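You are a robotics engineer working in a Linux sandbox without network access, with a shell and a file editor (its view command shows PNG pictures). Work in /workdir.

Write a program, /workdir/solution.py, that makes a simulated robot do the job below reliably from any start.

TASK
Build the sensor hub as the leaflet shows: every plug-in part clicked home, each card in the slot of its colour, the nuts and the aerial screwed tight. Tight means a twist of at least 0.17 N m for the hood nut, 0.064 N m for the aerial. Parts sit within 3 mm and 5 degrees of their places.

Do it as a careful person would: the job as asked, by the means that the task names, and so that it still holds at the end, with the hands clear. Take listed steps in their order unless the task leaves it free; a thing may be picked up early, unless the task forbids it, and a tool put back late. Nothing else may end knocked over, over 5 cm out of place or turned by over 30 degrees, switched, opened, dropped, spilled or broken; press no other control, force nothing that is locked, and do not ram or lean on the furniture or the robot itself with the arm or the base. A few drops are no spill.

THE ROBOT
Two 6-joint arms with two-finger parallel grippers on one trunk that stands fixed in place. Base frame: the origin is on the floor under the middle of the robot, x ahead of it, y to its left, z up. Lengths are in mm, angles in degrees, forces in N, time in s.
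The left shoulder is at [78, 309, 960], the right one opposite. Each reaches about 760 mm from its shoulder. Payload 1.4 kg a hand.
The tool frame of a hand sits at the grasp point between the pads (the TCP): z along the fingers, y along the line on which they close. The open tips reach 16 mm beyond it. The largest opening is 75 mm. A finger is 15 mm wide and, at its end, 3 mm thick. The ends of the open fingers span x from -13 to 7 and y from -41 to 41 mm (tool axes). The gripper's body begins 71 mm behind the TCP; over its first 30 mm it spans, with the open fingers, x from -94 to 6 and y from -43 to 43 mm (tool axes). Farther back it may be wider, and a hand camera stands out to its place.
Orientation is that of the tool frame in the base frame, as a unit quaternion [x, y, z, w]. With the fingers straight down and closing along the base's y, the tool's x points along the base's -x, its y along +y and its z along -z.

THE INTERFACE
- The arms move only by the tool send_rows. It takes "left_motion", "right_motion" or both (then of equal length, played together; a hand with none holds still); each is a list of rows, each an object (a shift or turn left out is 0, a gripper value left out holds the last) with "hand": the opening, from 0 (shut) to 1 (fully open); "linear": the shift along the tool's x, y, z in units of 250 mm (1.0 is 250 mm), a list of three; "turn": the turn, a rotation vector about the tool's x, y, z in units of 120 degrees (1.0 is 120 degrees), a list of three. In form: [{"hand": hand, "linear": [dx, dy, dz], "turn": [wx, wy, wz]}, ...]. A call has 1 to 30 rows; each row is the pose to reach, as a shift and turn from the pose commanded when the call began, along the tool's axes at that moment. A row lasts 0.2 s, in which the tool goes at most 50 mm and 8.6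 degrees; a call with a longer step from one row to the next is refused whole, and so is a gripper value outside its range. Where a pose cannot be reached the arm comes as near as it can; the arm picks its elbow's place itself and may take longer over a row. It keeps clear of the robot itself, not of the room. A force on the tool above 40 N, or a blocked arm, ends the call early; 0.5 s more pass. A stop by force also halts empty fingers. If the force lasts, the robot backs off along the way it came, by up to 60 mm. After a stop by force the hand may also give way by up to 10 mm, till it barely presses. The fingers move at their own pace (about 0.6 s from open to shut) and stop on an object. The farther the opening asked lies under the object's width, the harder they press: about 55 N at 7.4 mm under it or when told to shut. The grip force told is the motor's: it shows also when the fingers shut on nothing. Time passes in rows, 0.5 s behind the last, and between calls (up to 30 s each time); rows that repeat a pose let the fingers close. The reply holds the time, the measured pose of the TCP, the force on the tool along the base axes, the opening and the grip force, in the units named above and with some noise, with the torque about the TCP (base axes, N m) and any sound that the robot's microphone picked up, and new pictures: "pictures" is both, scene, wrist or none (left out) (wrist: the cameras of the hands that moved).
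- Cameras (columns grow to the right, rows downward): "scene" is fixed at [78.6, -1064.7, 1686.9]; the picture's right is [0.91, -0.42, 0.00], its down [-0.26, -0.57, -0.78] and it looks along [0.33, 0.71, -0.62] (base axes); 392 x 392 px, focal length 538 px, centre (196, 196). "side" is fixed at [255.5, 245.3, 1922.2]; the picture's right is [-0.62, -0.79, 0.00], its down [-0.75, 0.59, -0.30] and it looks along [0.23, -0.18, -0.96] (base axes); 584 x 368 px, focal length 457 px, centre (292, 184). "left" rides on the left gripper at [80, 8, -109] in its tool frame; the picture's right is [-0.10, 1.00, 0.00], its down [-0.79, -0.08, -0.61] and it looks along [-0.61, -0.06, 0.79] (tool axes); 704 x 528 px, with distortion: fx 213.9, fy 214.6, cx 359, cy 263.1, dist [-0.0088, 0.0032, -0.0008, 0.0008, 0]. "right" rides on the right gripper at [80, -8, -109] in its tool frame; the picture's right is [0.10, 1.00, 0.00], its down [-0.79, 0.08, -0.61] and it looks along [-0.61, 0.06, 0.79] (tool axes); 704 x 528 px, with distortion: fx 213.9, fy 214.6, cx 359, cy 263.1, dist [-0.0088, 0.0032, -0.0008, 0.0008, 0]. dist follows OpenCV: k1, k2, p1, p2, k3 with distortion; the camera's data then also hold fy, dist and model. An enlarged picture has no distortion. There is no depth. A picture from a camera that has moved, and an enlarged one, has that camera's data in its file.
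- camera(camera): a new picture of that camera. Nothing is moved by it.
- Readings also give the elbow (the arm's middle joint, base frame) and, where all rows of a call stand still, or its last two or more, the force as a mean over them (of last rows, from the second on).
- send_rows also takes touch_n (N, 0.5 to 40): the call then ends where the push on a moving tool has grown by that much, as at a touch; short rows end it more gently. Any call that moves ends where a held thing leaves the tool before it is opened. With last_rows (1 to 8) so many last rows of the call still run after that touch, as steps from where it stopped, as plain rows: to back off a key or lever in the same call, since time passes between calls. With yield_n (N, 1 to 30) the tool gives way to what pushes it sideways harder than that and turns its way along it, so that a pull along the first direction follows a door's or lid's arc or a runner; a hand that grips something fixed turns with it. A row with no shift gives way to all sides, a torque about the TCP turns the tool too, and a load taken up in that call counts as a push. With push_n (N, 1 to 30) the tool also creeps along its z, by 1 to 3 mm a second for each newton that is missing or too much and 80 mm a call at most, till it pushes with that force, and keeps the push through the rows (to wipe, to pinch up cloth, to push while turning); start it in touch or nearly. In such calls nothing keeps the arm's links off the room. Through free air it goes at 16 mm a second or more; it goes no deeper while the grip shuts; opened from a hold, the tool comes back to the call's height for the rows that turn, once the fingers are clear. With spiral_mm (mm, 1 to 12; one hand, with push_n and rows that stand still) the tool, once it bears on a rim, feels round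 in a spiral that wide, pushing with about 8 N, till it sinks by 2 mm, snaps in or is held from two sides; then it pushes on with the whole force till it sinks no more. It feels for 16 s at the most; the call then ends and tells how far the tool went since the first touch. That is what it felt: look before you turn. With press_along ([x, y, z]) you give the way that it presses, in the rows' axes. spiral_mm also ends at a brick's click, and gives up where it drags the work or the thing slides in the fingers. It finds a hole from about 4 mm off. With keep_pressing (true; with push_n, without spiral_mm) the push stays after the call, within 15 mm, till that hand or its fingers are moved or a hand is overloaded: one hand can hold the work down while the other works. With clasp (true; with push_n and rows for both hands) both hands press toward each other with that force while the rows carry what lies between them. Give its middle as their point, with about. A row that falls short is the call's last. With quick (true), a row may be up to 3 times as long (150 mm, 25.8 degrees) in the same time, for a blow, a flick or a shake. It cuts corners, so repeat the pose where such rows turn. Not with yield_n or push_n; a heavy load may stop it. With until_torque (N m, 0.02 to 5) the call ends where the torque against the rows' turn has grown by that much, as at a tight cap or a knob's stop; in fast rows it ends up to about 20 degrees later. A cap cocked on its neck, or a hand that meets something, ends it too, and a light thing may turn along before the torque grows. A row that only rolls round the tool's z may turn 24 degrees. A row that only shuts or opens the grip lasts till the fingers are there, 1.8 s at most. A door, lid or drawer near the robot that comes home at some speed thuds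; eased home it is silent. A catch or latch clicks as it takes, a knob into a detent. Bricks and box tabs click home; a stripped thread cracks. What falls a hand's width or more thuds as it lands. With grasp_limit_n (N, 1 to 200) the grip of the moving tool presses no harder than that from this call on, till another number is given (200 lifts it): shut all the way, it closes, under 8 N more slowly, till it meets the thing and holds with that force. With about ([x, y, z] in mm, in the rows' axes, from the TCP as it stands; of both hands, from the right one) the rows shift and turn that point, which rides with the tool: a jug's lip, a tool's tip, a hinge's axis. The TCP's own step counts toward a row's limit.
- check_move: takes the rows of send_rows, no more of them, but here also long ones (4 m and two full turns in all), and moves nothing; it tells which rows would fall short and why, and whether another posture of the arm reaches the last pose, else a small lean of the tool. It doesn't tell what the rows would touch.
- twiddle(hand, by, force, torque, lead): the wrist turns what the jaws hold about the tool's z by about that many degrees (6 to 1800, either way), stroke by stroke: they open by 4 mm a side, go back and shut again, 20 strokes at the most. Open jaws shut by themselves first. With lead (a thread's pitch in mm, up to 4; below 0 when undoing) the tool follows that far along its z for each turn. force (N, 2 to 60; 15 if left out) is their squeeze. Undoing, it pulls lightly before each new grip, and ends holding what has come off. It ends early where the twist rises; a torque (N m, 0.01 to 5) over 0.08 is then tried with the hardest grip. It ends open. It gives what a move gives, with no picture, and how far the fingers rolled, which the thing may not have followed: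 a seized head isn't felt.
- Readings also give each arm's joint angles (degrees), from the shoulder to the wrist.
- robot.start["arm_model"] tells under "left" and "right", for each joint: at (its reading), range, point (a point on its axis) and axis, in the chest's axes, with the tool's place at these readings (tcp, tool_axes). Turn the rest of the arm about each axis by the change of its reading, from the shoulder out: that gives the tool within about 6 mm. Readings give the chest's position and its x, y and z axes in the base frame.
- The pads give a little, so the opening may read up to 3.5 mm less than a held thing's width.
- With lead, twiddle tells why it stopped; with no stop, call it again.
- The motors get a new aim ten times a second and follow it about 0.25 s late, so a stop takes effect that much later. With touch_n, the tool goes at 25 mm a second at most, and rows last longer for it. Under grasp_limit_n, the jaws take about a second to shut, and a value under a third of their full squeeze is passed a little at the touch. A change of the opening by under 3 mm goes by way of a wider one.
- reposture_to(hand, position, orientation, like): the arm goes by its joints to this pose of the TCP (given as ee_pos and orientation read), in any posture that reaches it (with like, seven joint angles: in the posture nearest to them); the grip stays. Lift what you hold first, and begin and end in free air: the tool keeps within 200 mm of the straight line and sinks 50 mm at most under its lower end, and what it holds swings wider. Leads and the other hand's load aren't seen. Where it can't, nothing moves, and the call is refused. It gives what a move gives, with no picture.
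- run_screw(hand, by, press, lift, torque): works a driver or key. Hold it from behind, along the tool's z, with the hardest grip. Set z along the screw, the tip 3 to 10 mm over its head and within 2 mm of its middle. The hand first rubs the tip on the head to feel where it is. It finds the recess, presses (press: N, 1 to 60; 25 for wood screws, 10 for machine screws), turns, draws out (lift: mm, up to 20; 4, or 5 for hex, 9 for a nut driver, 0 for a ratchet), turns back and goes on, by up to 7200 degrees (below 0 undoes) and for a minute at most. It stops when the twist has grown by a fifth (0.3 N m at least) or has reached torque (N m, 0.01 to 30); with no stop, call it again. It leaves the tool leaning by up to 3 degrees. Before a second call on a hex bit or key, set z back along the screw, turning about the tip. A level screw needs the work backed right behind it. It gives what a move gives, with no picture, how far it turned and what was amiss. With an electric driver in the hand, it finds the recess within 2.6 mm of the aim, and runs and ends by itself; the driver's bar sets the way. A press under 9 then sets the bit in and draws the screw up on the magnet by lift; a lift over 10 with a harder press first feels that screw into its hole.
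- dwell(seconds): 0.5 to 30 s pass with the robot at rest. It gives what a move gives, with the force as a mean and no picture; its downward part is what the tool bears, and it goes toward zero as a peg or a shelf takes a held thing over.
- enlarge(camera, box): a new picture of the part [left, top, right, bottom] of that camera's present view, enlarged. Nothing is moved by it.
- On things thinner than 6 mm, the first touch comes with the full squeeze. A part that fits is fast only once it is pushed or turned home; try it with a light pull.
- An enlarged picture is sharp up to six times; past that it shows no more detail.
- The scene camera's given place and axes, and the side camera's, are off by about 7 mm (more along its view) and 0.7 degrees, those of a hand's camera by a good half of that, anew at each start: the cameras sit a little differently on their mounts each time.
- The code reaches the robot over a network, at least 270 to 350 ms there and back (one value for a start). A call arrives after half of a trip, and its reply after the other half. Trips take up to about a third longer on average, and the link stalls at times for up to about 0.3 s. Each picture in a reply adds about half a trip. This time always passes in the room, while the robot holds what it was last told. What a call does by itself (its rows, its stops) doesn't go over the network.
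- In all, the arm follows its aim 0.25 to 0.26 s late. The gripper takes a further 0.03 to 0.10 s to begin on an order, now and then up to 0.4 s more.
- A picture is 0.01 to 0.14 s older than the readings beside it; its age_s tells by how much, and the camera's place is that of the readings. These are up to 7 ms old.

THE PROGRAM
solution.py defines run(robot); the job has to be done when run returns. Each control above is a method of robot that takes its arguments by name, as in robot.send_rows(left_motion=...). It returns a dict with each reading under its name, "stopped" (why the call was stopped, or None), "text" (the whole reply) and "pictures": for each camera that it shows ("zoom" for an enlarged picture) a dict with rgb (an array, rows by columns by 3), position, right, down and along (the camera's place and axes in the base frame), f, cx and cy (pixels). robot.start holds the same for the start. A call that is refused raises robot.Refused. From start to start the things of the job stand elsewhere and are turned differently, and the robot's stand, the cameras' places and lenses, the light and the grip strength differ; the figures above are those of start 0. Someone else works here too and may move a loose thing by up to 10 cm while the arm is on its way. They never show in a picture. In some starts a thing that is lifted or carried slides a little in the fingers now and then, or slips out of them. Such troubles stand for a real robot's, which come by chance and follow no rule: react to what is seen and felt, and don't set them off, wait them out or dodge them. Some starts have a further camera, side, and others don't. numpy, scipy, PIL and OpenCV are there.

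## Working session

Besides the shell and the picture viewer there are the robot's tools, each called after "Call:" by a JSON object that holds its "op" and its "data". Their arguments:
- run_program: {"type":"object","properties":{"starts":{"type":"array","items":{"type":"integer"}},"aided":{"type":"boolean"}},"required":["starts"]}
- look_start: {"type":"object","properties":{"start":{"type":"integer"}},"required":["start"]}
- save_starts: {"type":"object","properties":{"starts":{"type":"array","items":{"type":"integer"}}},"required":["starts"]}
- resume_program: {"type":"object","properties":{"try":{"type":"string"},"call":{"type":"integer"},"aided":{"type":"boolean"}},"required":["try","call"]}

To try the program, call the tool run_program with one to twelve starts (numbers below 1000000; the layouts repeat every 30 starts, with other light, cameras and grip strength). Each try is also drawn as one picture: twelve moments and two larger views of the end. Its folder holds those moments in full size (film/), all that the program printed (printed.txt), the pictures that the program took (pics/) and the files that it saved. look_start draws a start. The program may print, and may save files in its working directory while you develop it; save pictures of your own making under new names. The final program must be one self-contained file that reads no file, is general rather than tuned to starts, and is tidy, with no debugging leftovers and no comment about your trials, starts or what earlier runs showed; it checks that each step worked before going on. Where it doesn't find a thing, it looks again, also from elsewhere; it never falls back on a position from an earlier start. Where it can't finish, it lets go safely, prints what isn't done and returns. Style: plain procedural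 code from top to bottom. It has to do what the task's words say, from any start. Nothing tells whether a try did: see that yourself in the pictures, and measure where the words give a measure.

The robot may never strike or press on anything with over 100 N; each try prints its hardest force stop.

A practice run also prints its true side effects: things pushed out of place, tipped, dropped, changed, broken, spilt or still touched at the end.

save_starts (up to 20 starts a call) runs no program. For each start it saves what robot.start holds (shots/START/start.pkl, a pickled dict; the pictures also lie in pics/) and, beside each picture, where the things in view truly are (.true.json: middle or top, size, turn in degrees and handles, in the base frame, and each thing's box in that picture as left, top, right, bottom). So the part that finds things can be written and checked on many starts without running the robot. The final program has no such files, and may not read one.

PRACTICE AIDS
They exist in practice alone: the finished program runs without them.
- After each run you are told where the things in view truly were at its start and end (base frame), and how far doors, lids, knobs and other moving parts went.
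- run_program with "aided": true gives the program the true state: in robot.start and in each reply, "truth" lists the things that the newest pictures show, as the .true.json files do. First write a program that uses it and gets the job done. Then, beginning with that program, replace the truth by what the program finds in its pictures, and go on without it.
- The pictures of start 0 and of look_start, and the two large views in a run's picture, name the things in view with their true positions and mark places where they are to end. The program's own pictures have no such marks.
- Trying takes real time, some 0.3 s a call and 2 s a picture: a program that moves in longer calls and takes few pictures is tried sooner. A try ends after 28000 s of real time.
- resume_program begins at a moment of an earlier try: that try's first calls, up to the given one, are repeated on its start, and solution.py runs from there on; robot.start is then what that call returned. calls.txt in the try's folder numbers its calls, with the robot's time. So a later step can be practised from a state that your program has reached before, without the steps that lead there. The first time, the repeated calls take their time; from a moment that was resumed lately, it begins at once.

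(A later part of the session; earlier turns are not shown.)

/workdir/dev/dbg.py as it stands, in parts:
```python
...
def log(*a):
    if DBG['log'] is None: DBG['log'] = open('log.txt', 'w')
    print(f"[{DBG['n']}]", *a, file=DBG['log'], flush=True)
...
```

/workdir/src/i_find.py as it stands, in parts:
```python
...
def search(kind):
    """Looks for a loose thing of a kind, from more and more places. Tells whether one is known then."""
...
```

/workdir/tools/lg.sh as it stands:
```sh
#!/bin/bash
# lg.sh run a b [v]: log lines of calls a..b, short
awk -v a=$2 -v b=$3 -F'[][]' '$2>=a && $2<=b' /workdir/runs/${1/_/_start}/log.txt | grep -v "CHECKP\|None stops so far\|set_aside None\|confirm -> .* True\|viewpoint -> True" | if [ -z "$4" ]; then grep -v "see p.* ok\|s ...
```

```bash
cd /workdir; cat src/j_grasps.py
```

```text
# ---------------------------------------------------------------- choosing grasps

# The block that the fingers pinch: its middle, length and width, its foot and top, and how low the fingertips go on it.
HOLDS = {'relay': (0, 0, 15, 28, 0, 27, 13), 'fuse': (0, 0, 26, 10, 0, 18, 11), 'flex': (0, 0, 24, 12, 0, 12, 7.2),
         'terminal': (0, 0, 22, 14, 0, 18, 11), 'board': (-3, 8, 22, 39, 0, 24.4, 6), 'hood': (0, 0, 56, 18, LID, LID + 16, LID + 3),
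         'nut': (0, 0, 24, 24, 0, 14, 3.5), 'aerial': (0, 0, 15, 15, 0, 28, 7), **{colour: (0, 0, 12, 32, 34, 44, 35) for colour in CARDS}}
LEAD_END = (-5.5, 0, 9.7, 3.8, 31.2, 38, 31.5)
TILTS = (-35, -24, -12, 0, 10, 20, 28, 36, 43, 48, 52, 55, 57, 59, 62, 66)
FLAT_TILTS = (70, 74, 78)
SCREWED = ('nut', 'aerial')
PLUGGED = CARDS + tuple(SOCKETS)
# From how high a part has to come straight down to its place.
HEADROOM = {kind: 80 if kind == 'hood' else 70 if kind == 'board' else 45 if kind in CARDS else 20 for kind in HOLDS}
CHANCE = np.random.default_rng(0)
STAGING = 3.0
MARGIN = 7.0
OPEN_GRIPPER = edge_points(gripper(75))
# The leaflet's steps: the kind of part, the thing it goes on, and its place on that thing.
JOBS = [{'kind': kind, 'base': base, 'pose': shift(*place), 'done': False, 'failed': []} for kind, base, place in [
    ('board', 'chassis', (0, 0, PLATE + 10.6)),
    *[(kind, 'board', (x, y, 0)) for kind in CARDS + ('relay', 'fuse') for x, y in PLACES[kind]],
    ('hood', 'chassis', (0, 24, PLATE + 1.8)),
    *[('nut', 'hood', (x, 0, LID)) for x, _ in POSTS],
    *[(kind, 'board', (x, y, 0)) for kind in ('flex', 'terminal') for x, y in PLACES[kind]],
    ('aerial', 'hood', (75, 0, LID + 3))]]


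def goal_of(job):
    return pose_of(the(job['base'])) @ job['pose']


def on_chassis(job):
    """The drawn place of a job's part on the chassis."""
    return job['pose'] if job['base'] == 'chassis' else on_chassis(next(base for base in JOBS if base['kind'] == job['base'])) @ job['pose']


def pinch(x, y, low, heading, tilt):
    """The tool's pose with the fingertips over a point and their lowest corner at a height."""
    corner = 6.5 * np.clip(tilt / 40, -1, 1)
    rise = (6.5 - abs(corner)) * abs(np.sin(np.radians(tilt)))
    return shift(x, y, low + rise) @ pointing(heading, tilt) @ shift(0.5 - corner, 0, -16)


def grasp(use, pose, width, tilt, cost=0.0, family=None):
    """A way to hold a thing: what it serves for, the tool's pose in the thing's frame, the width pinched, and a cost."""
    return {'use': use, 'pose': pose, 'width': width, 'cost': cost + (tilt / 36) ** 2 + 0.5 * (tilt < 0), 'family': family}


def fitting_grasps(kind):
    """The grasps with which a part can be put in its place."""
    x, y, length, width, _, _, low = HOLDS[kind]
    tilts = (0, 4, 8, 12) if kind in SCREWED else TILTS[1:] if kind in BIG else TILTS[1:-4]
    return [grasp('fit', pinch(x, y, low, heading, tilt), length if heading % 180 else width, tilt,
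                  tilt / 4 * (kind in SCREWED), (heading % SYMMETRY.get(kind, 360), tilt))
            for heading in range(0, 360, 20 if kind in SCREWED else 90) for tilt in tilts]


def edge_grasps(kind):
    """The grasps across a lying card's side edges, which leave its grip block free for the other hand."""
    return [grasp('give', inv(rest) @ pinch(*apply(rest, vec(0, 0, 23))[:2], TABLE + 0.5, heading, tilt), 56, tilt)
            for rest in resting_poses(kind)[1:3] for heading in (0, 180) for tilt in TILTS[1:-7]]


def block_of(hold, pose):
    x, y, length, width, foot, top, _ = hold
    return apply(pose, np.array(list(itertools.product(span(x, length), span(y, width), (foot, top)))))


def carrying_grasps(kind, pose, step):
    """The grasps from above on a thing in any pose. A rough one is askew, and turns the thing as it closes.

    To reach far, the hand leans till its camera all but touches the bench, and nips a near edge or the end of a lead."""
    grasps, ground = [], apply(pose, MIDDLES[kind] * (1, 1, 0))[2] if lean_of(pose) < 20 and kind == 'board' else TABLE
    level = pose[:3, np.argmin(np.abs(pose[2, :3]) + (0.1, 0, 0.2))]
    for hold in [HOLDS[kind]] + [LEAD_END] * (kind == 'flex' and lean_of(pose) < 20):
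        x, y, _, width, foot, top, low = hold
        block, middle = block_of(hold, pose), apply(pose, vec(x, y, 0.4 * foot + 0.6 * top))
        low = max(TABLE + 1.5, block[:, 2].max() - (4.5 if kind in CARDS else max(top - low, 9)))
        for angle, tilt in itertools.product(range(0, 360, step), TILTS[-3:] if hold is LEAD_END else TILTS + FLAT_TILTS * (kind == 'hood')):
            heading = np.degrees(np.arctan2(level[1], level[0])) + angle
            ahead = turn(0, 0, heading)[:3, 0]
            height = max(low, min(ground + 3 + 2.9 * (tilt - 55), block[:, 2].max() - (7 if kind in BIG else 4.5)))
            near = np.sort((block - middle) @ ahead)[3] + 4
            for back in (0, near) if tilt > 55 and near < -2 and kind not in BIG + SCREWED else (0,):
                tool, extra = pinch(*(middle + back * ahead)[:2], height, heading, tilt), 4 * (back < 0) + 4 * (hold is LEAD_END)
                if kind in SCREWED and lean_of(pose) < 45:
                    grasps.append(grasp('rough', inv(pose) @ tool, width, tilt, 0, tilt))
                elif (across := np.ptp(block @ tool[:3, 1])) < (55 if tilt > 60 and angle % 90 else 62):
                    grasps.append(grasp('rough' if angle % 90 or extra else 'carry', inv(pose) @ tool, across, tilt, 0.5 + 4 * (angle % 90 > 0) + extra, tilt))
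    return grasps


def crowding(opening, pose, cloud, roomy=4.0):
    gap = clearance(gripper(min(opening, 75)), pose, cloud, roomy)
    return 2.5 * (1 - gap / roomy) ** 2 if gap > 0 else np.inf


def setbacks(failures, grasps):
    """For each hand and grasp, a cost for the times that one like it has failed."""
    costs, poses = np.zeros((2, len(grasps))), np.array([each['pose'] for each in grasps])
    for hand, failed in failures:
        costs[HANDS.index(hand)] += 2 * (np.linalg.norm(twist(inv(failed) @ poses)[:, 3:], axis=1) < 15)
    return costs


def hub_pose():
    """Where the chassis is, or is being taken."""
    return WORLD.get('goal', pose_of(the('chassis')))


def hub_points(job):
    """Points on the hub as it will be when a job's turn has come."""
    before = next(i for i, other in enumerate(JOBS) if other is job)
    return apply(hub_pose(), np.concatenate([SKINS['chassis']] + [
        apply(on_chassis(other), SKINS[other['kind']]) for i, other in enumerate(JOBS) if i < before or other['done']]))


def turning_range(hand, place, hold, most=4.5):
    """The longest run of headings, clockwise, through which a hand can turn a part at a place."""
    angles = np.arange(360, -360, -5)
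    tools = place @ np.array([upright(0, 0, 2, angle) for angle in angles]) @ hold
    return max((run[1:] for run in np.split(angles, np.flatnonzero(approach_cost(hand, tools) > most))), key=len)


def fitting_costs(job, grasps):
    """For each hand and grasp, the cost of finishing a job with it."""
    place, cloud, costs = hub_pose() @ on_chassis(job), hub_points(job), np.full((2, len(grasps)), np.inf)
    if 'goal' not in WORLD:
        cloud = np.concatenate([cloud, obstacles(*[thing for thing in THINGS if thing['home'] or thing['kind'] in ('chassis', job['kind'])])])
    tools = place @ np.array([each['pose'] for each in grasps])
    reaches = np.array([approach_cost(hand, tools, HEADROOM[job['kind']]) for hand in HANDS]) + pushing_cost(tools) * (job['kind'] in PLUGGED)
    for family in {each['family'] for each in grasps if each['use'] == 'fit'}:
        alike = [i for i, each in enumerate(grasps) if each['family'] == family]
        if job['kind'] in SCREWED:
            sweeps = vec(*[5 * len(turning_range(hand, place, grasps[alike[0]]['pose'], 2)) for hand in HANDS])
            cost = np.where(sweeps > 40, (240 / (sweeps + 1)) ** 2 - 1, np.inf)
        else:
            cost = np.min([reaches[:, i] + crowding(grasps[i]['width'] + 4, tools[i], cloud, 2.5) for i in alike], 0)
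        costs[:, alike] = cost[:, None] + grasps[alike[0]]['cost']
    costs += setbacks(job['failed'], grasps)
    for i, each in enumerate(grasps):
        if each['use'] == 'give':
            for h in (0, 1):
                takers = [j for j in np.argsort(costs[1 - h]) if grasps[j]['use'] == 'fit' and costs[1 - h, j] < np.inf][:4]
                costs[h, i] = min([costs[1 - h, j] + meeting_cost(each['pose'], grasps[j]) for j in takers], default=np.inf)
    return costs


def meeting_cost(giver, taker):
    """How near two grippers come when both are on a card."""
    lifted = shift(0, 0, 2 * TABLE)
    return crowding(taker['width'] + 16, lifted @ taker['pose'], apply(lifted @ giver, OPEN_GRIPPER), 14)


def hemmed_in(thing):
    """Whether the fingertips may not get down beside a card: it rests on something, or they did not before."""
    return place_of(thing)[2] > TABLE + 7 or abs(lean_of(pose_of(thing)) - 81) > 11 or len(thing['failed']) > 0


def picking_costs(thing, grasps, cloud):
    """For each hand and grasp, the cost of taking a thing from where it is. Notes how far the fingers should open."""
    tools = pose_of(thing) @ np.array([each['pose'] for each in grasps])
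    costs = np.array([approach_cost(hand, tools) for hand in HANDS])
    for i, (each, tool) in enumerate(zip(grasps, tools)):
        if costs[:, i].min() < np.inf:
            cost, each['opening'] = np.inf, 75
            for spare in (16, 11, 7):
                if cost > (16 - spare) / 7 and abs(tool[2, 1]) < 0.6:
                    cost, each['opening'] = min((cost, each['opening']), (
                        crowding(each['width'] + spare, tool, cloud, 3) + (16 - spare) / 7, each['width'] + spare))
            costs[:, i] += cost + each['cost'] + 8 * (each['use'] == 'give' and hemmed_in(thing))
    return costs + setbacks(thing['failed'], grasps)


def movable_for(thing):
    """The small things that could be cleared away to make room for a large one that is still to be picked up."""
    return [other for other in known() if thing['kind'] in BIG and not thing['hand'] and not other['home'] and other['kind'] not in BIG + ('aerial',)]


def spots_for(thing, rests):
    """Poses in which a thing could be put down with room round it, which rest each is, and their costs."""
    kind, movable = thing['kind'], movable_for(thing)
    taken = footprints([corners_of(other) for other in known(thing, *movable) if not other['hand']] + WORLD['kept'])
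    room, parts = distance_from(taken | ~WORLD['bench']), np.array([place_of(other) for other in movable]).reshape(-1, 3)
    radii = vec(*[norm(np.ptp(corners_of(other), axis=0)[:2]) / 2 for other in movable])
    low, high = CORNERS[kind].min(0), CORNERS[kind].max(0)
    lattice = np.array(list(itertools.product(*[np.linspace(a, b, int((b - a) / 25) + 2) for a, b in zip(low, high)])))
    places = GRID[25:125:4, 55:345:4].reshape(-1, 3) * (1, 1, 0)
    places = places[room[cells_of(places)] > 15]
    spots, numbers, costs = [], [], []
    for (number, rest), yaw in itertools.product(enumerate(rests), range(0, 360, 15)):
        turned = turn(0, 0, yaw) @ rest
        gap = room[cells_of(places[:, None] + apply(turned, lattice))].min(1)
        here, gap = places[gap > 8], gap[gap > 8]
        local = apply(inv(turned), parts - here[:, None])
        covered = (np.maximum(low - local, local - high)[..., :2].max(2) < radii + 8).sum(1)
        spots.append(turned + np.pad(here[..., None], ((0, 0), (0, 1), (3, 0))))
        numbers.append(np.full(len(here), number))
        costs.append((np.maximum(0, (25 if kind in BIG else 40) - gap) / 20) ** 2 + covered + number * (kind in BIG)
                     + np.linalg.norm((here - place_of(thing))[:, :2], axis=1) / 600)
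    spots, numbers, costs = map(np.concatenate, (spots, numbers, costs))
    chosen = np.argsort(costs + 7 * CHANCE.random(len(costs)))[:2000]
    return spots[chosen], numbers[chosen], costs[chosen]


def plan(thing, job, must_move=False):
    """The cheapest way to get a thing to where a job needs it, putting it down up to twice for a new grasp.

    Gives the cost and the first step: a hand, a grasp, and the pose in which to put the thing down, or None."""
    kind, pose = thing['kind'], pose_of(thing)
    grasps = fitting_grasps(kind) + (edge_grasps(kind) if kind in CARDS else [])
    last, now = fitting_costs(job, grasps), picking_costs(thing, grasps, obstacles())
    h, i = np.unravel_index(np.argmin(now + last), now.shape)
    direct = np.inf if must_move else now[h, i] + last[h, i], HANDS[h], grasps[i], None
    if direct[0] < STAGING + 2 * last.min() + 0.5:
        return direct
    fallen = kind not in CARDS and lean_of(pose) > 45
    rests = resting_poses(kind)[:5 if fallen else 1] if kind not in CARDS else resting_poses(kind)[slice(7, 11) if lean_of(pose) > 140 else slice(1, 3)]
    rests += [grounded(kind, pose)] * (kind == 'board')
    others = carrying_grasps(kind, pose, 15)
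    costs, tilts = picking_costs(thing, others, obstacles()), vec(*[each['family'] for each in others])
    ranked = [np.where(tilts == tilt, row, np.inf) for row in costs for tilt in TILTS + FLAT_TILTS]
    best = sorted({i for row in ranked for i in np.argsort(row)[:6 if fallen else 3] if row[i] < np.inf})
    later = [each for rest in rests[kind not in SCREWED:] if fallen or kind in SCREWED
             for each in carrying_grasps(kind, rest, 90) if each['cost'] > 1]
    grasps += [others[i] for i in best] + later
    now = np.hstack([now, costs[:, best], np.full((2, len(later)), np.inf)])
    last = np.hstack([last, np.full((2, len(grasps) - last.shape[1]), np.inf)])
    cloud = obstacles(thing, *movable_for(thing))
    if must_move:
        last, cloud = np.minimum(last, 25), np.concatenate([cloud, hub_points(job)])
    return min(direct, plan_by_table(thing, rests, grasps, now, last, cloud), key=first)


def plan_by_table(thing, rests, grasps, now, last, cloud):
    """The cheapest plan with stops on the bench, given the costs of each grasp now and at the last, and what is in the way."""
    spots, numbers, price = spots_for(thing, rests)
    if not len(spots):
        return np.inf, None, None, None
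    tools, own = np.array([each['pose'] for each in grasps]), vec(*[each['cost'] for each in grasps])
    there, checked = np.full((len(spots), 2, len(grasps)), np.inf, np.float32), set()
    for (number, rest), (i, each) in itertools.product(enumerate(rests), enumerate(grasps)):
        if abs((rest @ tools[i])[2, 1]) < 0.2 and (cost := crowding(each['width'] + 10, rest @ tools[i], cloud[:0], 3)) < np.inf:
            for h, hand in enumerate(HANDS):
                there[numbers == number, h, i] = cost + approach_cost(hand, spots[numbers == number] @ tools[i])
    for _ in range(250):
        held, stages = last, []
        for _ in range(2):
            onward = (there + own + held).reshape(len(spots), -1)
            via = there + (onward.min(1) + price + STAGING)[:, None, None]
            stages.insert(0, (via, onward, held < last))
            held = np.minimum(last, via.min(0))
        total = now + via.min(0)
        h, i = taken = np.unravel_index(np.argmin(total), total.shape)
        visits = []
        for via, onward, staged in stages:
            spot = np.argmin(via[:, taken[0], taken[1]])
            visits.append((spot, taken[1]))
            taken = np.unravel_index(np.argmin(onward[spot]), last.shape)
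            visits.append((spot, taken[1]))
            if not staged[taken]:
                break
        if np.isinf(total[h, i]) or checked >= set(visits):
            return total[h, i], HANDS[h], grasps[i], spots[visits[0][0]]
        for spot, j in set(visits) - checked:
            cost = crowding(grasps[j]['width'] + 14, spots[spot] @ tools[j] @ shift(0, 0, -3), cloud, 6)
            there[spot, :, j] += cost * (cost > 0.3)
            price[np.linalg.norm((spots - spots[spot])[:, :2, 3], axis=1) < 30] += 0.2 * (cost > 1)
        checked |= set(visits)
    return np.inf, None, None, None
```

```bash
cd /workdir; W=190 tools/lg.sh 033_443 196 241 v | head -70
```

```text
[196] t318 hand_over -> True
[196] t318 line_up right yellow goal [466.8 70.1 767.7] y-90.9 l0.1
[200] see p200 r board ok sh 0.92 chi 4 srch 24 d [-1.1 0.4 1.2 0.4 -0.4 0 ] sd [0.3 0.8 0.9 0.2 0.2 0.2] 0.1s
[200] see p200 r chassis ok sh 0.69 chi 3 srch 16 d [0.5 -0.2 0.7 -0.1 -0.2 0.3] sd [0.9 1.8 1.7 0.8 0.4 0.4] 0.0s
[200] see p200 r yellow ok sh 0.81 chi 2 srch 42 d [0.8 -0.6 3.1 0.7 -0.1 -0.7] sd [0.7 4.3 2.2 1 0.9 1 ] 0.0s
[201] see p201 l board ok sh 0.79 chi 2 srch 25 d [2 -1.4 -1.2 0.1 -0 -0.3] sd [2.1 0.4 0.9 0.2 0.2 0.2] 0.2s
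[201] see p201 l chassis ok sh 0.73 chi 9 srch 15 d [1.6 0.2 0.3 0.2 -0 -0.1] sd [1.8 0.5 0.8 0.2 0.2 0.1] 0.1s
[201] see p201 l yellow ok sh 0.93 chi 8 srch 28 d [3.2 5.4 -2.2 0.9 -0.7 0 ] sd [3.4 1.1 0.9 0.7 0.9 0.9] 0.1s
[202] t332 settle -> [0.3 -0.4 0.2] F[-2 -2 0]
[202] t332 line_up -> ['right', 'left'] [0.1 0.3 28.6 0.1 0 -0.2] q[47 54 58 40 112 40]
[203] see p203 r board ok sh 0.88 chi 0 srch 15 d [-0 -0.3 0.2 0.1 0 -0.1] sd [0.2 0.8 0.8 0.2 0.2 0.2] 0.1s
[203] see p203 r chassis ok sh 0.64 chi 1 srch 13 d [0.4 -0.2 0.4 -0.1 -0 0.2] sd [0.8 1.8 1.4 0.7 0.4 0.4] 0.0s
[203] see p203 r yellow ok sh 0.74 chi 5 srch 12 d [-0.5 -0.1 0.9 0.7 0.8 -0.1] sd [0.7 4.4 2.2 1 0.9 0.9] 0.0s
[204] see p204 l board ok sh 0.79 chi 2 srch 14 d [1.1 0.3 -0.7 0 -0 0 ] sd [2.1 0.4 0.9 0.2 0.2 0.2] 0.2s
[204] see p204 l chassis ok sh 0.75 chi 2 srch 14 d [0.7 0.1 -0 0.1 0 -0 ] sd [1.8 0.5 0.8 0.2 0.2 0.1] 0.1s
[204] see p204 l yellow ok sh 0.94 chi 3 srch 16 d [3.2 0.8 -1.2 -0.2 0.1 0.7] sd [3.8 1.1 1.2 0.7 0.9 0.9] 0.1s
[207] t337 settle -> [0.5 2.5 0.8] F[2 2 0]
[208] t340 bear -> [3.5 -1.8 0.6] F[-2 -2 5]
[208] t340 lower_in -> [-3.4 0.5 -1.8 0.3 0.3 0.5]
[209] see p209 r board ok sh 0.84 chi 6 srch 18 d [1.1 -0.6 -0.6 0.1 -0.1 -0 ] sd [0.2 0.8 0.6 0.2 0.2 0.2] 0.1s
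[209] see p209 r chassis ok sh 0.56 chi 14 srch 15 d [0.1 -0.6 0.6 -0.6 -0.3 0.3] sd [0.8 2 1.4 0.8 0.5 0.5] 0.1s
[209] see p209 r yellow ok sh 0.73 chi 1 srch 13 d [-0.1 -0.9 0.7 0.7 0.5 -0.7] sd [1 5.8 2.8 1.3 1.3 1.3] 0.0s
[210] see p210 l board ok sh 0.79 chi 1 srch 15 d [1.3 0.3 -0.6 0 -0 0 ] sd [2.1 0.4 0.9 0.2 0.2 0.2] 0.2s
[210] see p210 l chassis ok sh 0.57 chi 12 srch 14 d [-2.3 -0.6 1.3 0 0.2 0.1] sd [1.7 0.6 0.9 0.1 0.1 0.1] 0.1s
[210] see p210 l yellow ok sh 0.86 chi 5 srch 17 d [3.9 1 -1.2 -0 0.8 1.3] sd [7 1.8 2.4 1 1.3 1.2] 0.1s
[210] t340 has_entered -> yellow True [-4.4 1.3 -0.9 0.4 0.6 0.6]
[211] t346 thrust -> 18 [4.1 -0.2 0.8] F[-4 -4 1]
[214] t350 grip_anew -> True width 11.0
[215] t353 thrust -> 24 [2 -3.7 0.6] F[0 -0 0]
[218] t357 grip_anew -> True width 10.9
[219] t361 thrust -> 29 [1.3 -3.8 0.6] F[-1 -2 2]
[219] t361 push_home -> True [-1.3 0 -3.8 -0.2 0.5 0.1]
[221] t364 press_on yellow [-67 20] 22 missing 1
[224] see p224 l board ok sh 0.82 chi 3 srch 32 d [1.6 -1.4 1.3 -0.3 -0.2 0 ] sd [0.5 0.3 1.3 0.3 0.3 0.2] 0.2s
[224] see p224 l chassis ok sh 0.94 chi 8 srch 22 d [-0.9 0.4 -2.1 0.4 0.2 -0.2] sd [1 0.5 1.7 0.3 0.5 0.2] 0.0s
[225] t377 settle -> [0.5 -0.3 0.3] F[2 -1 1]
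[226] see p226 l board ok sh 0.81 chi 2 srch 23 d [0.6 0.4 0.9 -0.2 -0.1 0.2] sd [0.5 0.3 1.2 0.3 0.3 0.2] 0.1s
[226] see p226 l chassis ok sh 0.97 chi 4 srch 19 d [-0.4 -0.1 -0.2 0.4 -0.3 -0.2] sd [2.1 1.4 3.7 0.4 0.6 0.3] 0.0s
[227] t379 settle -> [1 -0.2 0.3] F[1 -0 0]
[228] t381 bear -> [2.1 0.5 0.5] F[-1 2 6]
[229] t385 thrust -> 22 [1.1 1.1 0.3] F[-2 2 1]
[231] t388 press_on -> missing 1
[231] t388 press_on yellow [-67 20] 28 missing 1
[233] see p233 l board ok sh 0.84 chi 5 srch 25 d [1 -1 1.1 -0.5 -0.2 0.1] sd [0.5 0.3 1.3 0.3 0.3 0.2] 0.2s
[233] see p233 l chassis ok sh 0.95 chi 4 srch 20 d [0.2 -0.2 -0.6 0.3 0.3 -0.2] sd [1.7 1 3 0.3 0.5 0.3] 0.0s
[235] t392 settle -> [0.5 -0.3 0.7] F[3 -2 -1]
[236] see p236 l board ok sh 0.80 chi 17 srch 22 d [-0.5 1.8 2.1 0 -0.1 0.3] sd [0.5 0.3 1.2 0.3 0.3 0.2] 0.1s
[236] see p236 l chassis ok sh 0.94 chi 6 srch 18 d [-0.3 0.3 0.4 0.4 -0.3 -0 ] sd [2 1.2 3.3 0.3 0.5 0.3] 0.0s
[237] t394 settle -> [1.2 -0.3 0.2] F[0 -1 2]
[238] t396 bear -> [1.8 0.1 0.2] F[0 -1 4]
[239] t400 thrust -> 28 [2.2 0.4 0.3] F[-2 2 3]
[241] t403 press_on -> missing 1
[241] t403 do_job -> yellow DONE=True cpu 32
[241] t403 do_job ===== red [-39 20]
[241] t403 pick left red give w56 open72 tilt2 at [313.7 221.2 739.9] y-134.7 l79.5 q[13 26 131 21 90 50]
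```

```bash
cd /workdir; W=190 tools/lg.sh 033_439 555 578 v | head -50
```

```text
[555] t1018 do_job -> fuse DONE=True cpu 65
[555] t1018 do_job ===== hood [0 24]
[555] t1018 check_board begin
[558] see p558 l chassis ok sh 0.90 chi 1 srch 22 d [-0.6 0.1 0.2 0.2 -0 0 ] sd [1 1.3 1.1 0.2 0.2 0.2] 0.1s
[558] see p558 l board ok sh 0.80 chi 0 srch 30 d [-0.4 -0 0.1 -0.2 0.1 0.3] sd [1.1 1.4 1.2 0.2 0.2 0.2] 0.2s
[561] see p561 r chassis ok sh 0.88 chi 0 srch 21 d [-0.5 -0.2 -0.8 -0.1 0 0.1] sd [0.7 0.8 1.1 0.3 0.2 0.1] 0.1s
[561] see p561 r board ok sh 0.87 chi 2 srch 18 d [-0.5 -0.4 -0.1 -0.4 -0.3 -0.1] sd [0.9 0.8 1.2 0.3 0.2 0.2] 0.1s
[561] t1034 check_board -> True
[561] t1034 pick right hood rough w52 open68 tilt70 at [769.3 -463.6 740.6] y-47.3 l0.2 q[-16 75 49 -13 77 -4]
[563] see p563 r hood ok sh 0.89 chi 7 srch 6 d [1.4 -0.7 1.4 0.3 -0.6 -0.3] sd [0.5 0.6 0.3 0.2 0.2 0.2] 0.0s
[564] t1042 settle -> [1.3 2 0.3] F[0 -1 2]
[565] see p565 r hood NO sh 0.61 chi 106 srch 14 d [-6.7 -4.5 -0.6 0.1 0.6 1.9] sd [0.8 0.5 0.3 0.2 0.2 0.2] 0.0s
[566] see p566 r hood NO sh 0.75 chi 106 srch 6 d [-5.6 -5.1 -0.3 -0.6 -0 2.1] sd [0.8 0.4 0.3 0.2 0.2 0.2] 0.0s
[566] see p566 r hood ok sh 0.76 chi 1 srch 6 d [-6.2 -6.1 -0.5 -0.7 -0 2.4] sd [0.8 0.5 0.2 0.2 0.2 0.2] 0.0s
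[566] t1042 feel_bench False dz 0.0 chi -1.0
[568] t1046 settle -> [0.7 3.4 1.1] F[-2 0 2]
[569] t1048 close_on -> False width 0.0 of 52.4
[571] t1051 pick -> False width 68.7
[571] t1051 pick right hood rough w53 open69 tilt70 at [760.6 -463.4 740.4] y-44.9 l0.7 q[-16 72 54 -16 74 -6]
[573] t1052 lose hood [761 -463 781]
[573] t1052 confirm -> hood False
[574] recog p574 hood 0 no 0.0s
[574] t1052 pick -> False width 68.7
[576] recog p576 hood 0 no 0.0s
[578] see p578 r hood ok sh 0.87 chi 0 srch 6 d [-5.5 -3.8 2.7 -0 0 0 ] sd [1.2 0.9 0.7 0.2 0.2 0.2] 0.0s
[578] recog p578 hood 4 YES [795 -472 784] -34 0 0.1s
[578] t1060 make_way hood [795.4 -472.2 743.4] y-33.7 l0.3
[578] t1060 make_way -> False
[578] t1060 draw_nearer hood [795.4 -472.2 743.4] y-33.7 l0.3
[578] t1060 draw_nearer -> False ['[795.4 -472.2 743.4] y-33.7 l0.3']
[578] t1060 lose hood [795 -472 784]
```

```bash
cd /workdir; cat tools/ov.py | head -40; python3 tools/ov.py 033_start443 a 3 0.7 203 204 209 210 224 236
```

```text
# ov.py run out cols scale n...  : overlays of the logged fits
import sys; sys.path.insert(0,'/workdir/tools'); from off import *
exec(src('src/a_geo.py','src/b_arm.py','src/c_models.py','src/d_vision.py')); G=globals()
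run,name,cols,k=sys.argv[1],sys.argv[2],int(sys.argv[3]),float(sys.argv[4]); ims=[]
run=glob.glob(f'/workdir/runs/{run}*')[0]
for n in sys.argv[5:]:
    raw=n.endswith('r'); n=int(n.rstrip('r')); d=load(f'{run}/p{n:04d}'); im=(255*(d['rgb']/255.)**(1/1.3)).astype('u1')
    im=cv2.resize(im,None,fx=k,fy=k,interpolation=cv2.INTER_AREA if k<1 else cv2.INTER_CUBIC)
    for f in [] if raw else d['fits']:
        sh=SHAPES[f['kind']] if f['kind'] else finger_shape(d['width'])
        oth=[(SHAPES[a] if a else finger_shape(d['width']),T) for a,T,l in f['others'] if a or l==9]
        p,_,_=outline(d,sh,f['pose'],oth,5/k)
        for u in project(d,apply(f['pose'],p))*k: im[min(int(u[1]),im.shape[0]-1),min(int(u[0]),im.shape[1]-1)]=(255,0,255) if f['ok'] else (0,255,255)
    cv2.putText(im,str(n),(3,14),0,.5,(255,255,0),1); ims.append(im)
out(name,tile(ims,cols))
```

View /workdir/v/a.png

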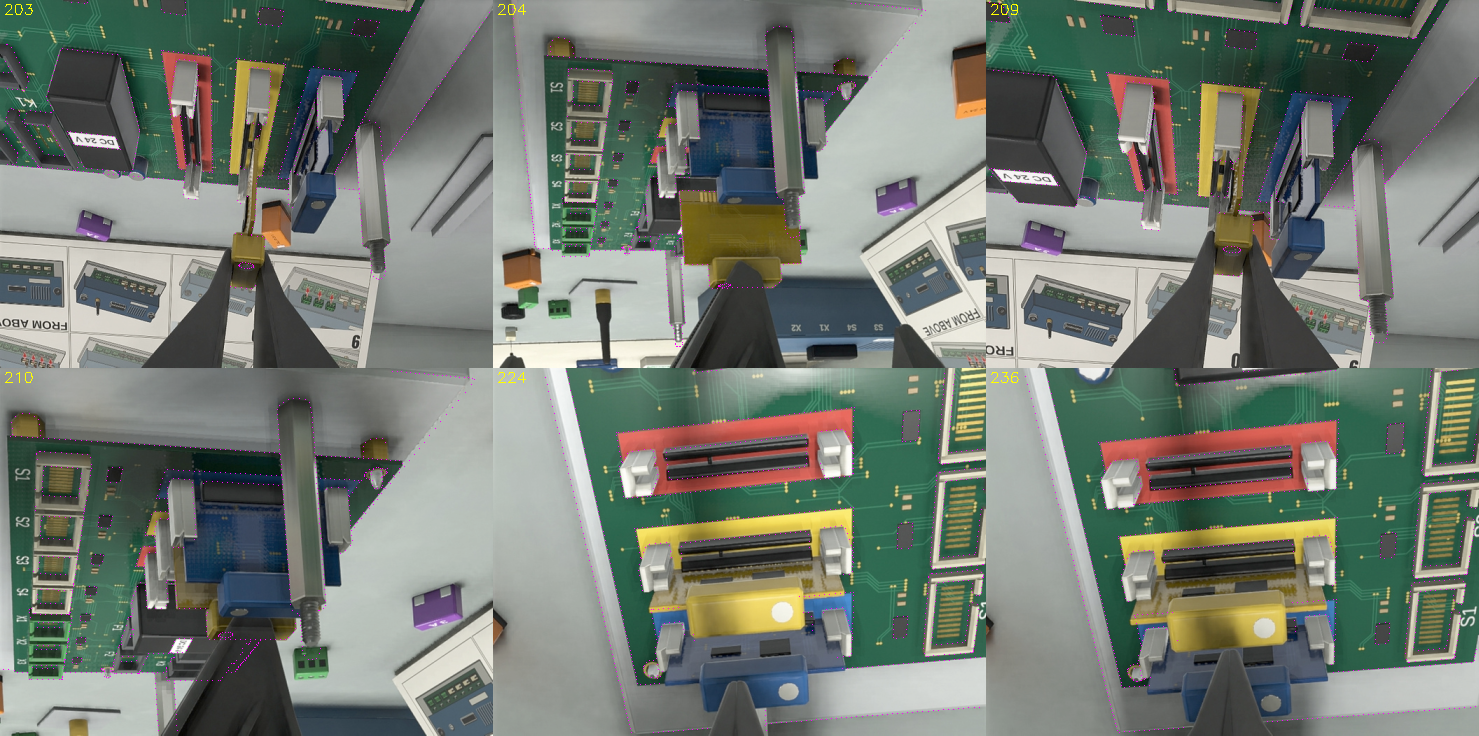

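```bash
cd /workdir; cat > ana/ent9.py <<'E'
import re,glob,numpy as np,collections
D=collections.defaultdict(list)
for f in sorted(glob.glob('runs/0[23]*_start*/log.txt')):
    if int(f[5:8])<26: continue
    L=open(f).read().split('\n')
    for i,l in enumerate(L):
        m=re.search(r'has_entered -> (\w+) True \[(.*?)\]',l)
        if m:
            v=np.array(m.group(2).split(),float); k=m.group(1); k='card' if k in('blue','yellow','red') else k
            nth=0; res=''
            for l2 in L[i+1:i+40]:
                if 'thrust ->' in l2: nth+=1
                if 'push_home ->' in l2: res=l2.split('push_home ->')[1][:60]; break
            D[k].append((f[5:18],l[:7],v,nth,res))
for k in ('card','relay','fuse','flex','terminal'):
    A=np.array([d[2] for d in D[k]]); print(k,len(A))
    if len(A):
        for j,n in enumerate('xyz'): print('  ',n,np.percentile(np.abs(A[:,j]) if j<2 else A[:,j],(0,2,10,50,90,98,100)).round(1))
for d in D['card']:
    if abs(d[2][0])>1.8 or d[2][2]<2.5 or d[3]>2: print(d[0],d[1],d[2][:3],d[3],re.sub(' +',' ',d[4]))
E
python3 ana/ent9.py
```

```text
card 144
   x [0.  0.  0.1 0.4 0.9 1.3 4.4]
   y [0.  0.  0.  0.2 0.7 1.  1.4]
   z [-0.9  3.7  4.3  5.6  9.1  9.6 11.9]
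relay 147
   x [0.  0.  0.1 0.4 1.3 2.3 2.7]
   y [0.  0.  0.1 0.3 1.2 2.2 2.7]
   z [2.6 2.7 3.3 4.1 5.  5.6 6.3]
fuse 14
   x [0.  0.1 0.2 0.4 1.4 1.6 1.7]
   y [0.  0.  0.1 0.4 1.3 1.7 1.8]
   z [-4.3 -3.9 -2.3  1.3  3.8  4.3  4.5]
flex 52
   x [0.  0.  0.1 0.8 1.4 2.  2.2]
   y [0.  0.  0.1 0.8 1.8 2.3 3.7]
   z [-0.2 -0.1  0.4  2.1  3.7  4.   4.1]
terminal 28
   x [0.2 0.2 0.2 0.9 1.3 1.6 1.8]
   y [0.  0.1 0.1 0.4 1.5 1.6 1.7]
   z [0.1 0.2 0.7 2.4 4.6 5.9 6. ]
033_start443/ [210] t [-4.4  1.3 -0.9] 3  True [-1.3 0. -3.8 -0.2 0.5 0.1]
```

```bash
cd /workdir; grep -l "not heard" runs/0[23]*/printed.txt | tr '\n' ' '; echo; grep -h "not heard" runs/03*/printed.txt | sort | uniq -c; python3 tools/ov.py 033_start439 a 3 0.7 563 565 566 573r 574r 578
```

```text
runs/033_start443/printed.txt 
      1 A click was not heard at the yellow.
```

View /workdir/v/a.png

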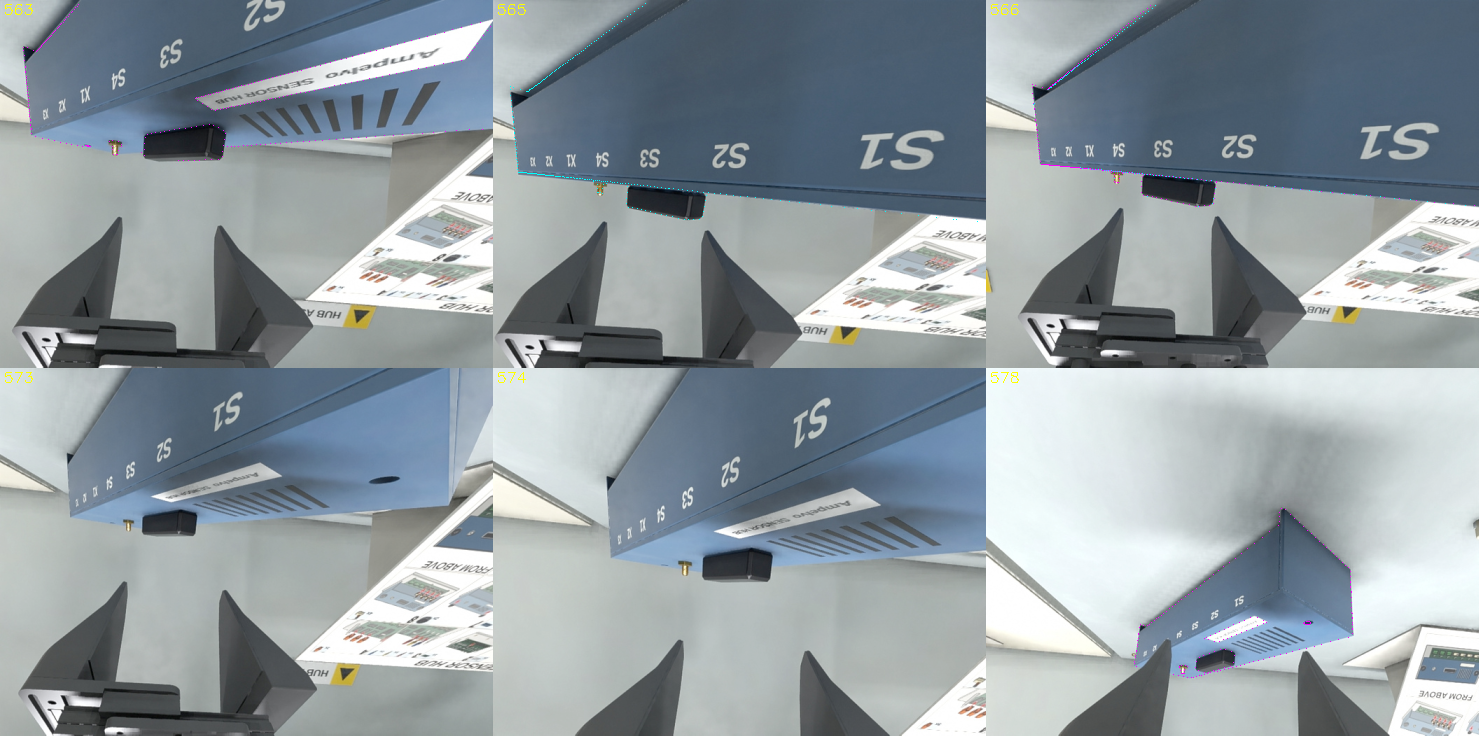

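```bash
cd /workdir; grep -h -A14 "pick .* hood .* tilt\(5[5-9]\|[67].\)" runs/0[23]*/log.txt /dev/null | grep -c "" ; for f in runs/0[23]*/log.txt; do awk -v f=${f:5:13} '/pick (left|right) hood/{p=$0; on=1} on&&/close_on ->/{c=$0} on&&/pick ->/{ if (p ~ /tilt(5[5-9]|[67].)/) print f, p, "|", c; on=0; c=""}' $f; done | sed 's/  */ /g; s/t[0-9]* pick//; s/\[ *[0-9]*\] t[0-9]* close_on ->//' | cut -c1-170; sed -n 1,60p src/h_plan.py
```

```text
406
020_start30/l [211]  right hood fit w53 open69 tilt61 at [ 633.9 -278.5 739.3] yaw -89.7 lean 0.3 q[ 3. 43. 106. -32. 93. 1.] |  False width 55.5 of 53.0
020_start30/l [235]  right hood fit w53 open69 tilt61 at [ 633.5 -276.1 739.1] yaw -89.8 lean 0.2 q[ 4. 43. 106. -32. 93. 2.] |  False width 55.9 of 53.0
020_start38/l [248]  right hood fit w53 open69 tilt67 at [ 719.4 -261.9 740. ] yaw 141.1 lean 0.1 q[ -7. 72. 48. 7. 39. -28.] | 
020_start38/l [285]  right hood fit w53 open69 tilt67 at [ 732.5 -196.1 739.9] yaw 139.0 lean 0.1 q[ -0. 73. 47. 1. 46. -19.] | 
024_start169/ [198]  right hood rough w52 open68 tilt67 at [ 770.9 -465.2 739.7] yaw -47.4 lean 0.4 q[-15. 76. 43. -7. 78. -4.] |  True width 17.4 of 52.4
024_start62/l [382]  right hood fit w56 open72 tilt56 at [ 727.8 -292.7 739.7] yaw -45.1 lean 0.1 q[ -7. 72. 38. 22. 50. -34.] | 
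024_start62/l [392]  right hood fit w56 open72 tilt56 at [ 733. -292.3 740.1] yaw -44.9 lean 0.2 q[ -7. 76. 31. 26. 50. -35.] | 
024_start62/l [406]  right hood fit w56 open72 tilt56 at [ 730.3 -292.1 740. ] yaw -44.9 lean 0.1 q[ -7. 75. 34. 25. 50. -35.] | 
024_start62/l [416]  right hood fit w56 open72 tilt61 at [ 737.8 -294.8 740.2] yaw -44.9 lean 0.2 q[ -8. 73. 41. 15. 46. -32.] |  True width 55.6 of 56.0
025_start212/ [201]  right hood fit w56 open72 tilt61 at [ 727.5 -294.9 739.9] yaw -45.2 lean 0.1 q[ -8. 69. 48. 11. 46. -32.] |  True width 55.6 of 56.0
026_start272/ [186]  right hood fit w56 open72 tilt60 at [ 728.3 -294. 739.8] yaw -45.1 lean 0.2 q[ -8. 70. 47. 13. 47. -32.] | 
026_start272/ [192]  right hood fit w56 open72 tilt60 at [ 730.5 -290.7 740.1] yaw -45.2 lean 0.3 q[ -7. 69. 47. 12. 48. -31.] |  True width 55.7 of 56.0
026_start289/ [204]  right hood rough w52 open68 tilt65 at [ 765.7 -463.6 739.8] yaw -47.2 lean 0.0 q[-15. 78. 38. -1. 77. -5.] | 
026_start289/ [214]  right hood rough w52 open68 tilt65 at [ 766.6 -464.2 740. ] yaw -47.2 lean 0.1 q[-16. 77. 39. -2. 77. -6.] |  True width 17.3 of 52.4
029_start319/ [611]  right hood rough w52 open68 tilt66 at [ 767.3 -462.3 740.9] yaw -47.3 lean 0.1 q[-16. 77. 40. -3. 77. -5.] |  True width 17.7 of 52.3
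029_start332/ [483]  right hood fit w56 open72 tilt62 at [ 731.5 -293.4 739. ] yaw -45.1 lean 0.4 q[ -8. 70. 49. 8. 46. -30.] |  True width 55.6 of 56.0
030_start392/ [461]  right hood fit w56 open72 tilt62 at [ 730.1 -293.9 740.4] yaw -45.2 lean 0.2 q[ -8. 69. 50. 8. 46. -31.] |  True width 55.6 of 56.0
031_start114/ [151]  right hood rough w58 open74 tilt78 at [ 789.3 -413.5 740.7] yaw 120.0 lean 0.2 q[-12. 80. 46. -21. 78. -6.] |  False width 0.0 of 57.5
031_start114/ [189]  right hood rough w52 open68 tilt78 at [ 789.9 -413.4 740.6] yaw 120.0 lean 0.4 q[ -8. 79. 47. -21. 97. -2.] | 
031_start144/ [203]  right hood rough w52 open68 tilt78 at [ 790. -418.5 740.6] yaw 119.7 lean 0.3 q[ -8. 80. 46. -21. 96. -2.] |  True width 17.2 of 52.4
031_start174/ [160]  right hood rough w52 open68 tilt78 at [ 791.1 -418.3 742. ] yaw 119.8 lean 0.6 q[ -8. 80. 45. -20. 96. -2.] |  True width 17.8 of 52.4
031_start54/l [578]  right hood rough w52 open68 tilt78 at [ 791.6 -419.1 740.9] yaw 119.7 lean 0.2 q[ -8. 80. 46. -21. 96. -2.] |  True width 17.5 of 52.4
031_start54/l [594]  right hood fit w18 open34 tilt55 at [ 652.7 -556.2 742.5] yaw -164.5 lean 0.6 q[-31. 69. 46. 24. 53. -35.] |  True width 17.4 of 18.0
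031_start84/l [608]  right hood rough w52 open68 tilt78 at [ 788.5 -419.3 741.4] yaw 119.5 lean 0.2 q[ -8. 79. 47. -21. 97. -2.] |  True width 17.8 of 52.4
032_start422/ [455]  right hood fit w56 open72 tilt62 at [ 731.1 -292.2 740. ] yaw -45.0 lean 0.4 q[ -8. 69. 50. 8. 46. -31.] |  True width 55.8 of 56.0
033_start439/ [561]  right hood rough w52 open68 tilt70 at [ 769.3 -463.6 740.6] yaw -47.3 lean 0.2 q[-16. 75. 49. -13. 77. -4.] |  False width 0.0 of 52.4
033_start439/ [571]  right hood rough w53 open69 tilt70 at [ 760.6 -463.4 740.4] yaw -44.9 lean 0.7 q[-16. 72. 54. -16. 74. -6.] | 


# ---------------------------------------------------------------- ways through free space

PARKED = {hand: shift(250, 520 * s, 1000) @ pointing(40 * s, 10) for hand, s in SIDE.items()}
GRIPPERS = {}
BULGES = np.array([(x, side * y, z) for x, y, z in ((-140, 36, -205), (-140, 36, -132), (-96, 62, -80), (96, 24, -110)) for side in (-1, 1)])


def gripper(opening):
    key = round(opening)
    if key not in GRIPPERS:
        GRIPPERS[key] = finger_shape(key) + WRIST
    return GRIPPERS[key]


def obstacles(*skipped):
    resting = [thing for thing in known(*skipped) if not thing['hand'] and not (thing['home'] and thing['home']['hand'])]
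    return np.concatenate([WORLD['leaflet']] + [apply(pose_of(thing), SKINS[thing['kind']]) for thing in resting])


def boxed(points, low, high):
    x, y, z = points.T
    return points[(x > low[0]) & (x < high[0]) & (y > low[1]) & (y < high[1]) & (z > low[2]) & (z < high[2])]


def clearance(bodies, pose, cloud, enough=20.0):
    """How far convex bodies at a pose stay from a cloud of points and from the table, which the fingertips may touch."""
    points = np.array([body['points'] for body in bodies])
    lows, highs = apply(pose, points).min(1), apply(pose, points).max(1)
    gap = min(enough, (lows[:, 2] - TABLE + 3 * (points[:, 0, 2] > 0)).min())
    near = boxed(cloud, lows.min(0) - gap, highs.max(0) + gap)
    for body, low, high in zip(bodies, lows, highs):
        if len(near) and len(close := boxed(near, low - gap, high + gap)):
            gap = min(gap, (body['planes'] @ inv(pose) @ np.vstack([close.T, np.ones(len(close))])).max(0).min())
    return gap


def load_of(hand):
    """The gripper's bodies and the box round what it holds."""
    thing, bodies = ARMS[hand]['held'], gripper(ARMS[hand]['width'])
    if thing is None:
        return bodies
    corners = CORNERS[thing['kind']]
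    return bodies + [solid(apply(own_pose(thing), box(*zip(corners.min(0), corners.max(0)), 'black')['points']), 'black')]


def rear_of(poses):
    """How far ahead of the trunk's middle the gripper ends."""
    return (poses[..., 0, :3] @ BULGES.T).min(-1) + poses[..., 0, 3]


def pushing_cost(poses):
    """In a hard push the command leads the tool toward the trunk, where the arm does not go."""
    return (np.maximum(0, 230 - rear_of(poses)) / 10) ** 2


def reach_cost(hand, poses):
    """What it costs to have the tool at poses: more near the joints' limits, near the trunk, and with the arm stretched or folded."""
    q = joints_for(hand, poses)
```

```bash
cd /workdir; cat ana/far2.py | head -30; grep -n "hood" src/c_models.py | cut -c1-220; grep -n "^LID\|^PLATE\|^POSTS" src/*.py; ls runs/033_start439 | grep -i ck | tr '\n' ' '
```

```text
import sys,pickle,glob,numpy as np,cv2
exec(''.join(open(f).read() for f in sorted(glob.glob('/workdir/src/[a-y]_*.py'))))
np.set_printoptions(precision=1,suppress=True,linewidth=200)
def load(r,ck):
    w,a,t,n=pickle.load(open('/workdir/runs/%s/ck_%s.pkl'%(r.replace('_','_start'),ck),'rb')); WORLD.clear(); WORLD.update(w); ARMS.update(a); THINGS[:]=t
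    for j,d in zip(JOBS,pickle.load(open('/workdir/runs/%s/jobs_%s.pkl'%(r.replace('_','_start'),ck),'rb'))): j['done']=d
if __name__=='__main__':
    load('030_24','j07')
    print('err',WORLD['state'][27:42]); L=WORLD['leaflet']; print(L[L[:,2]<741][::4,:2].T.round())
    for th in known():
        if th['kind'] in('fuse','hood') and not th['home']:
            g=carrying_grasps(th['kind'],pose_of(th),15); T=pose_of(th)@np.array([e['pose'] for e in g]); q=joints_for('right',T); rc=approach_cost('right',T)
            print(th['kind'],place_of(th),len(g),np.isfinite(rc).sum())
            pc=picking_costs(th,g,obstacles())
            for i in np.argsort(-np.minimum(leeway(q),20)-q[:,2]/100)[:8]:
                print('  ',g[i]['use'],g[i]['family'],round(g[i]['width']),q[i],round(rc[i],1),pc[1,i],'gap',round(clearance(gripper(min(75,g[i]['width']+7)),T[i],obstacles()),1),'leaflet',round(clearance(gripper(min(75,g[i]['width']+7)),T[i],L),1))
9:    'orange': (215, 105, 30), 'purple': (115, 40, 160), 'hood': (50, 80, 120), 'brown': (90, 55, 30),
110:def hood_shape():
111:    return [box((-138, 138), (-46.8, 46.8), (11.5, LID), 'hood', 0.5), box((-137, 137), (44, 46.85), (0, LID - 3), 'hood', 0.5),
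112:            *[box(span(x, 3), (-46.9, 46.9), (0, LID - 3), 'hood', 0.5) for x in (-136.55, 136.55)],
119:    'chassis': chassis_shape(), 'board': board_shape(), 'hood': hood_shape(),
135:COUNTS = {'chassis': 1, 'board': 1, 'hood': 1, **{kind: len(PLACES[kind]) for kind in PLACES}, 'nut': 2, 'aerial': 1}
src/c_models.py:82:PLATE = 16.7
src/c_models.py:83:LID = 65
src/c_models.py:86:POSTS = [(-125, 24), (125, 24)]
ck_end.pkl ck_j00.pkl ck_j01.pkl ck_j02.pkl ck_j03.pkl ck_j04.pkl ck_j05.pkl ck_j06.pkl ck_j07.pkl ck_j08.pkl ck_j09.pkl ck_j10.pkl ck_j11.pkl ck_j12.pkl ck_j13.pkl ck_j14.pkl ck_j15.pkl ck_j16.pkl ck_j17.pkl ck_j18.pkl ck_j19.pkl ck_placed.pkl ck_survey.pkl 
```

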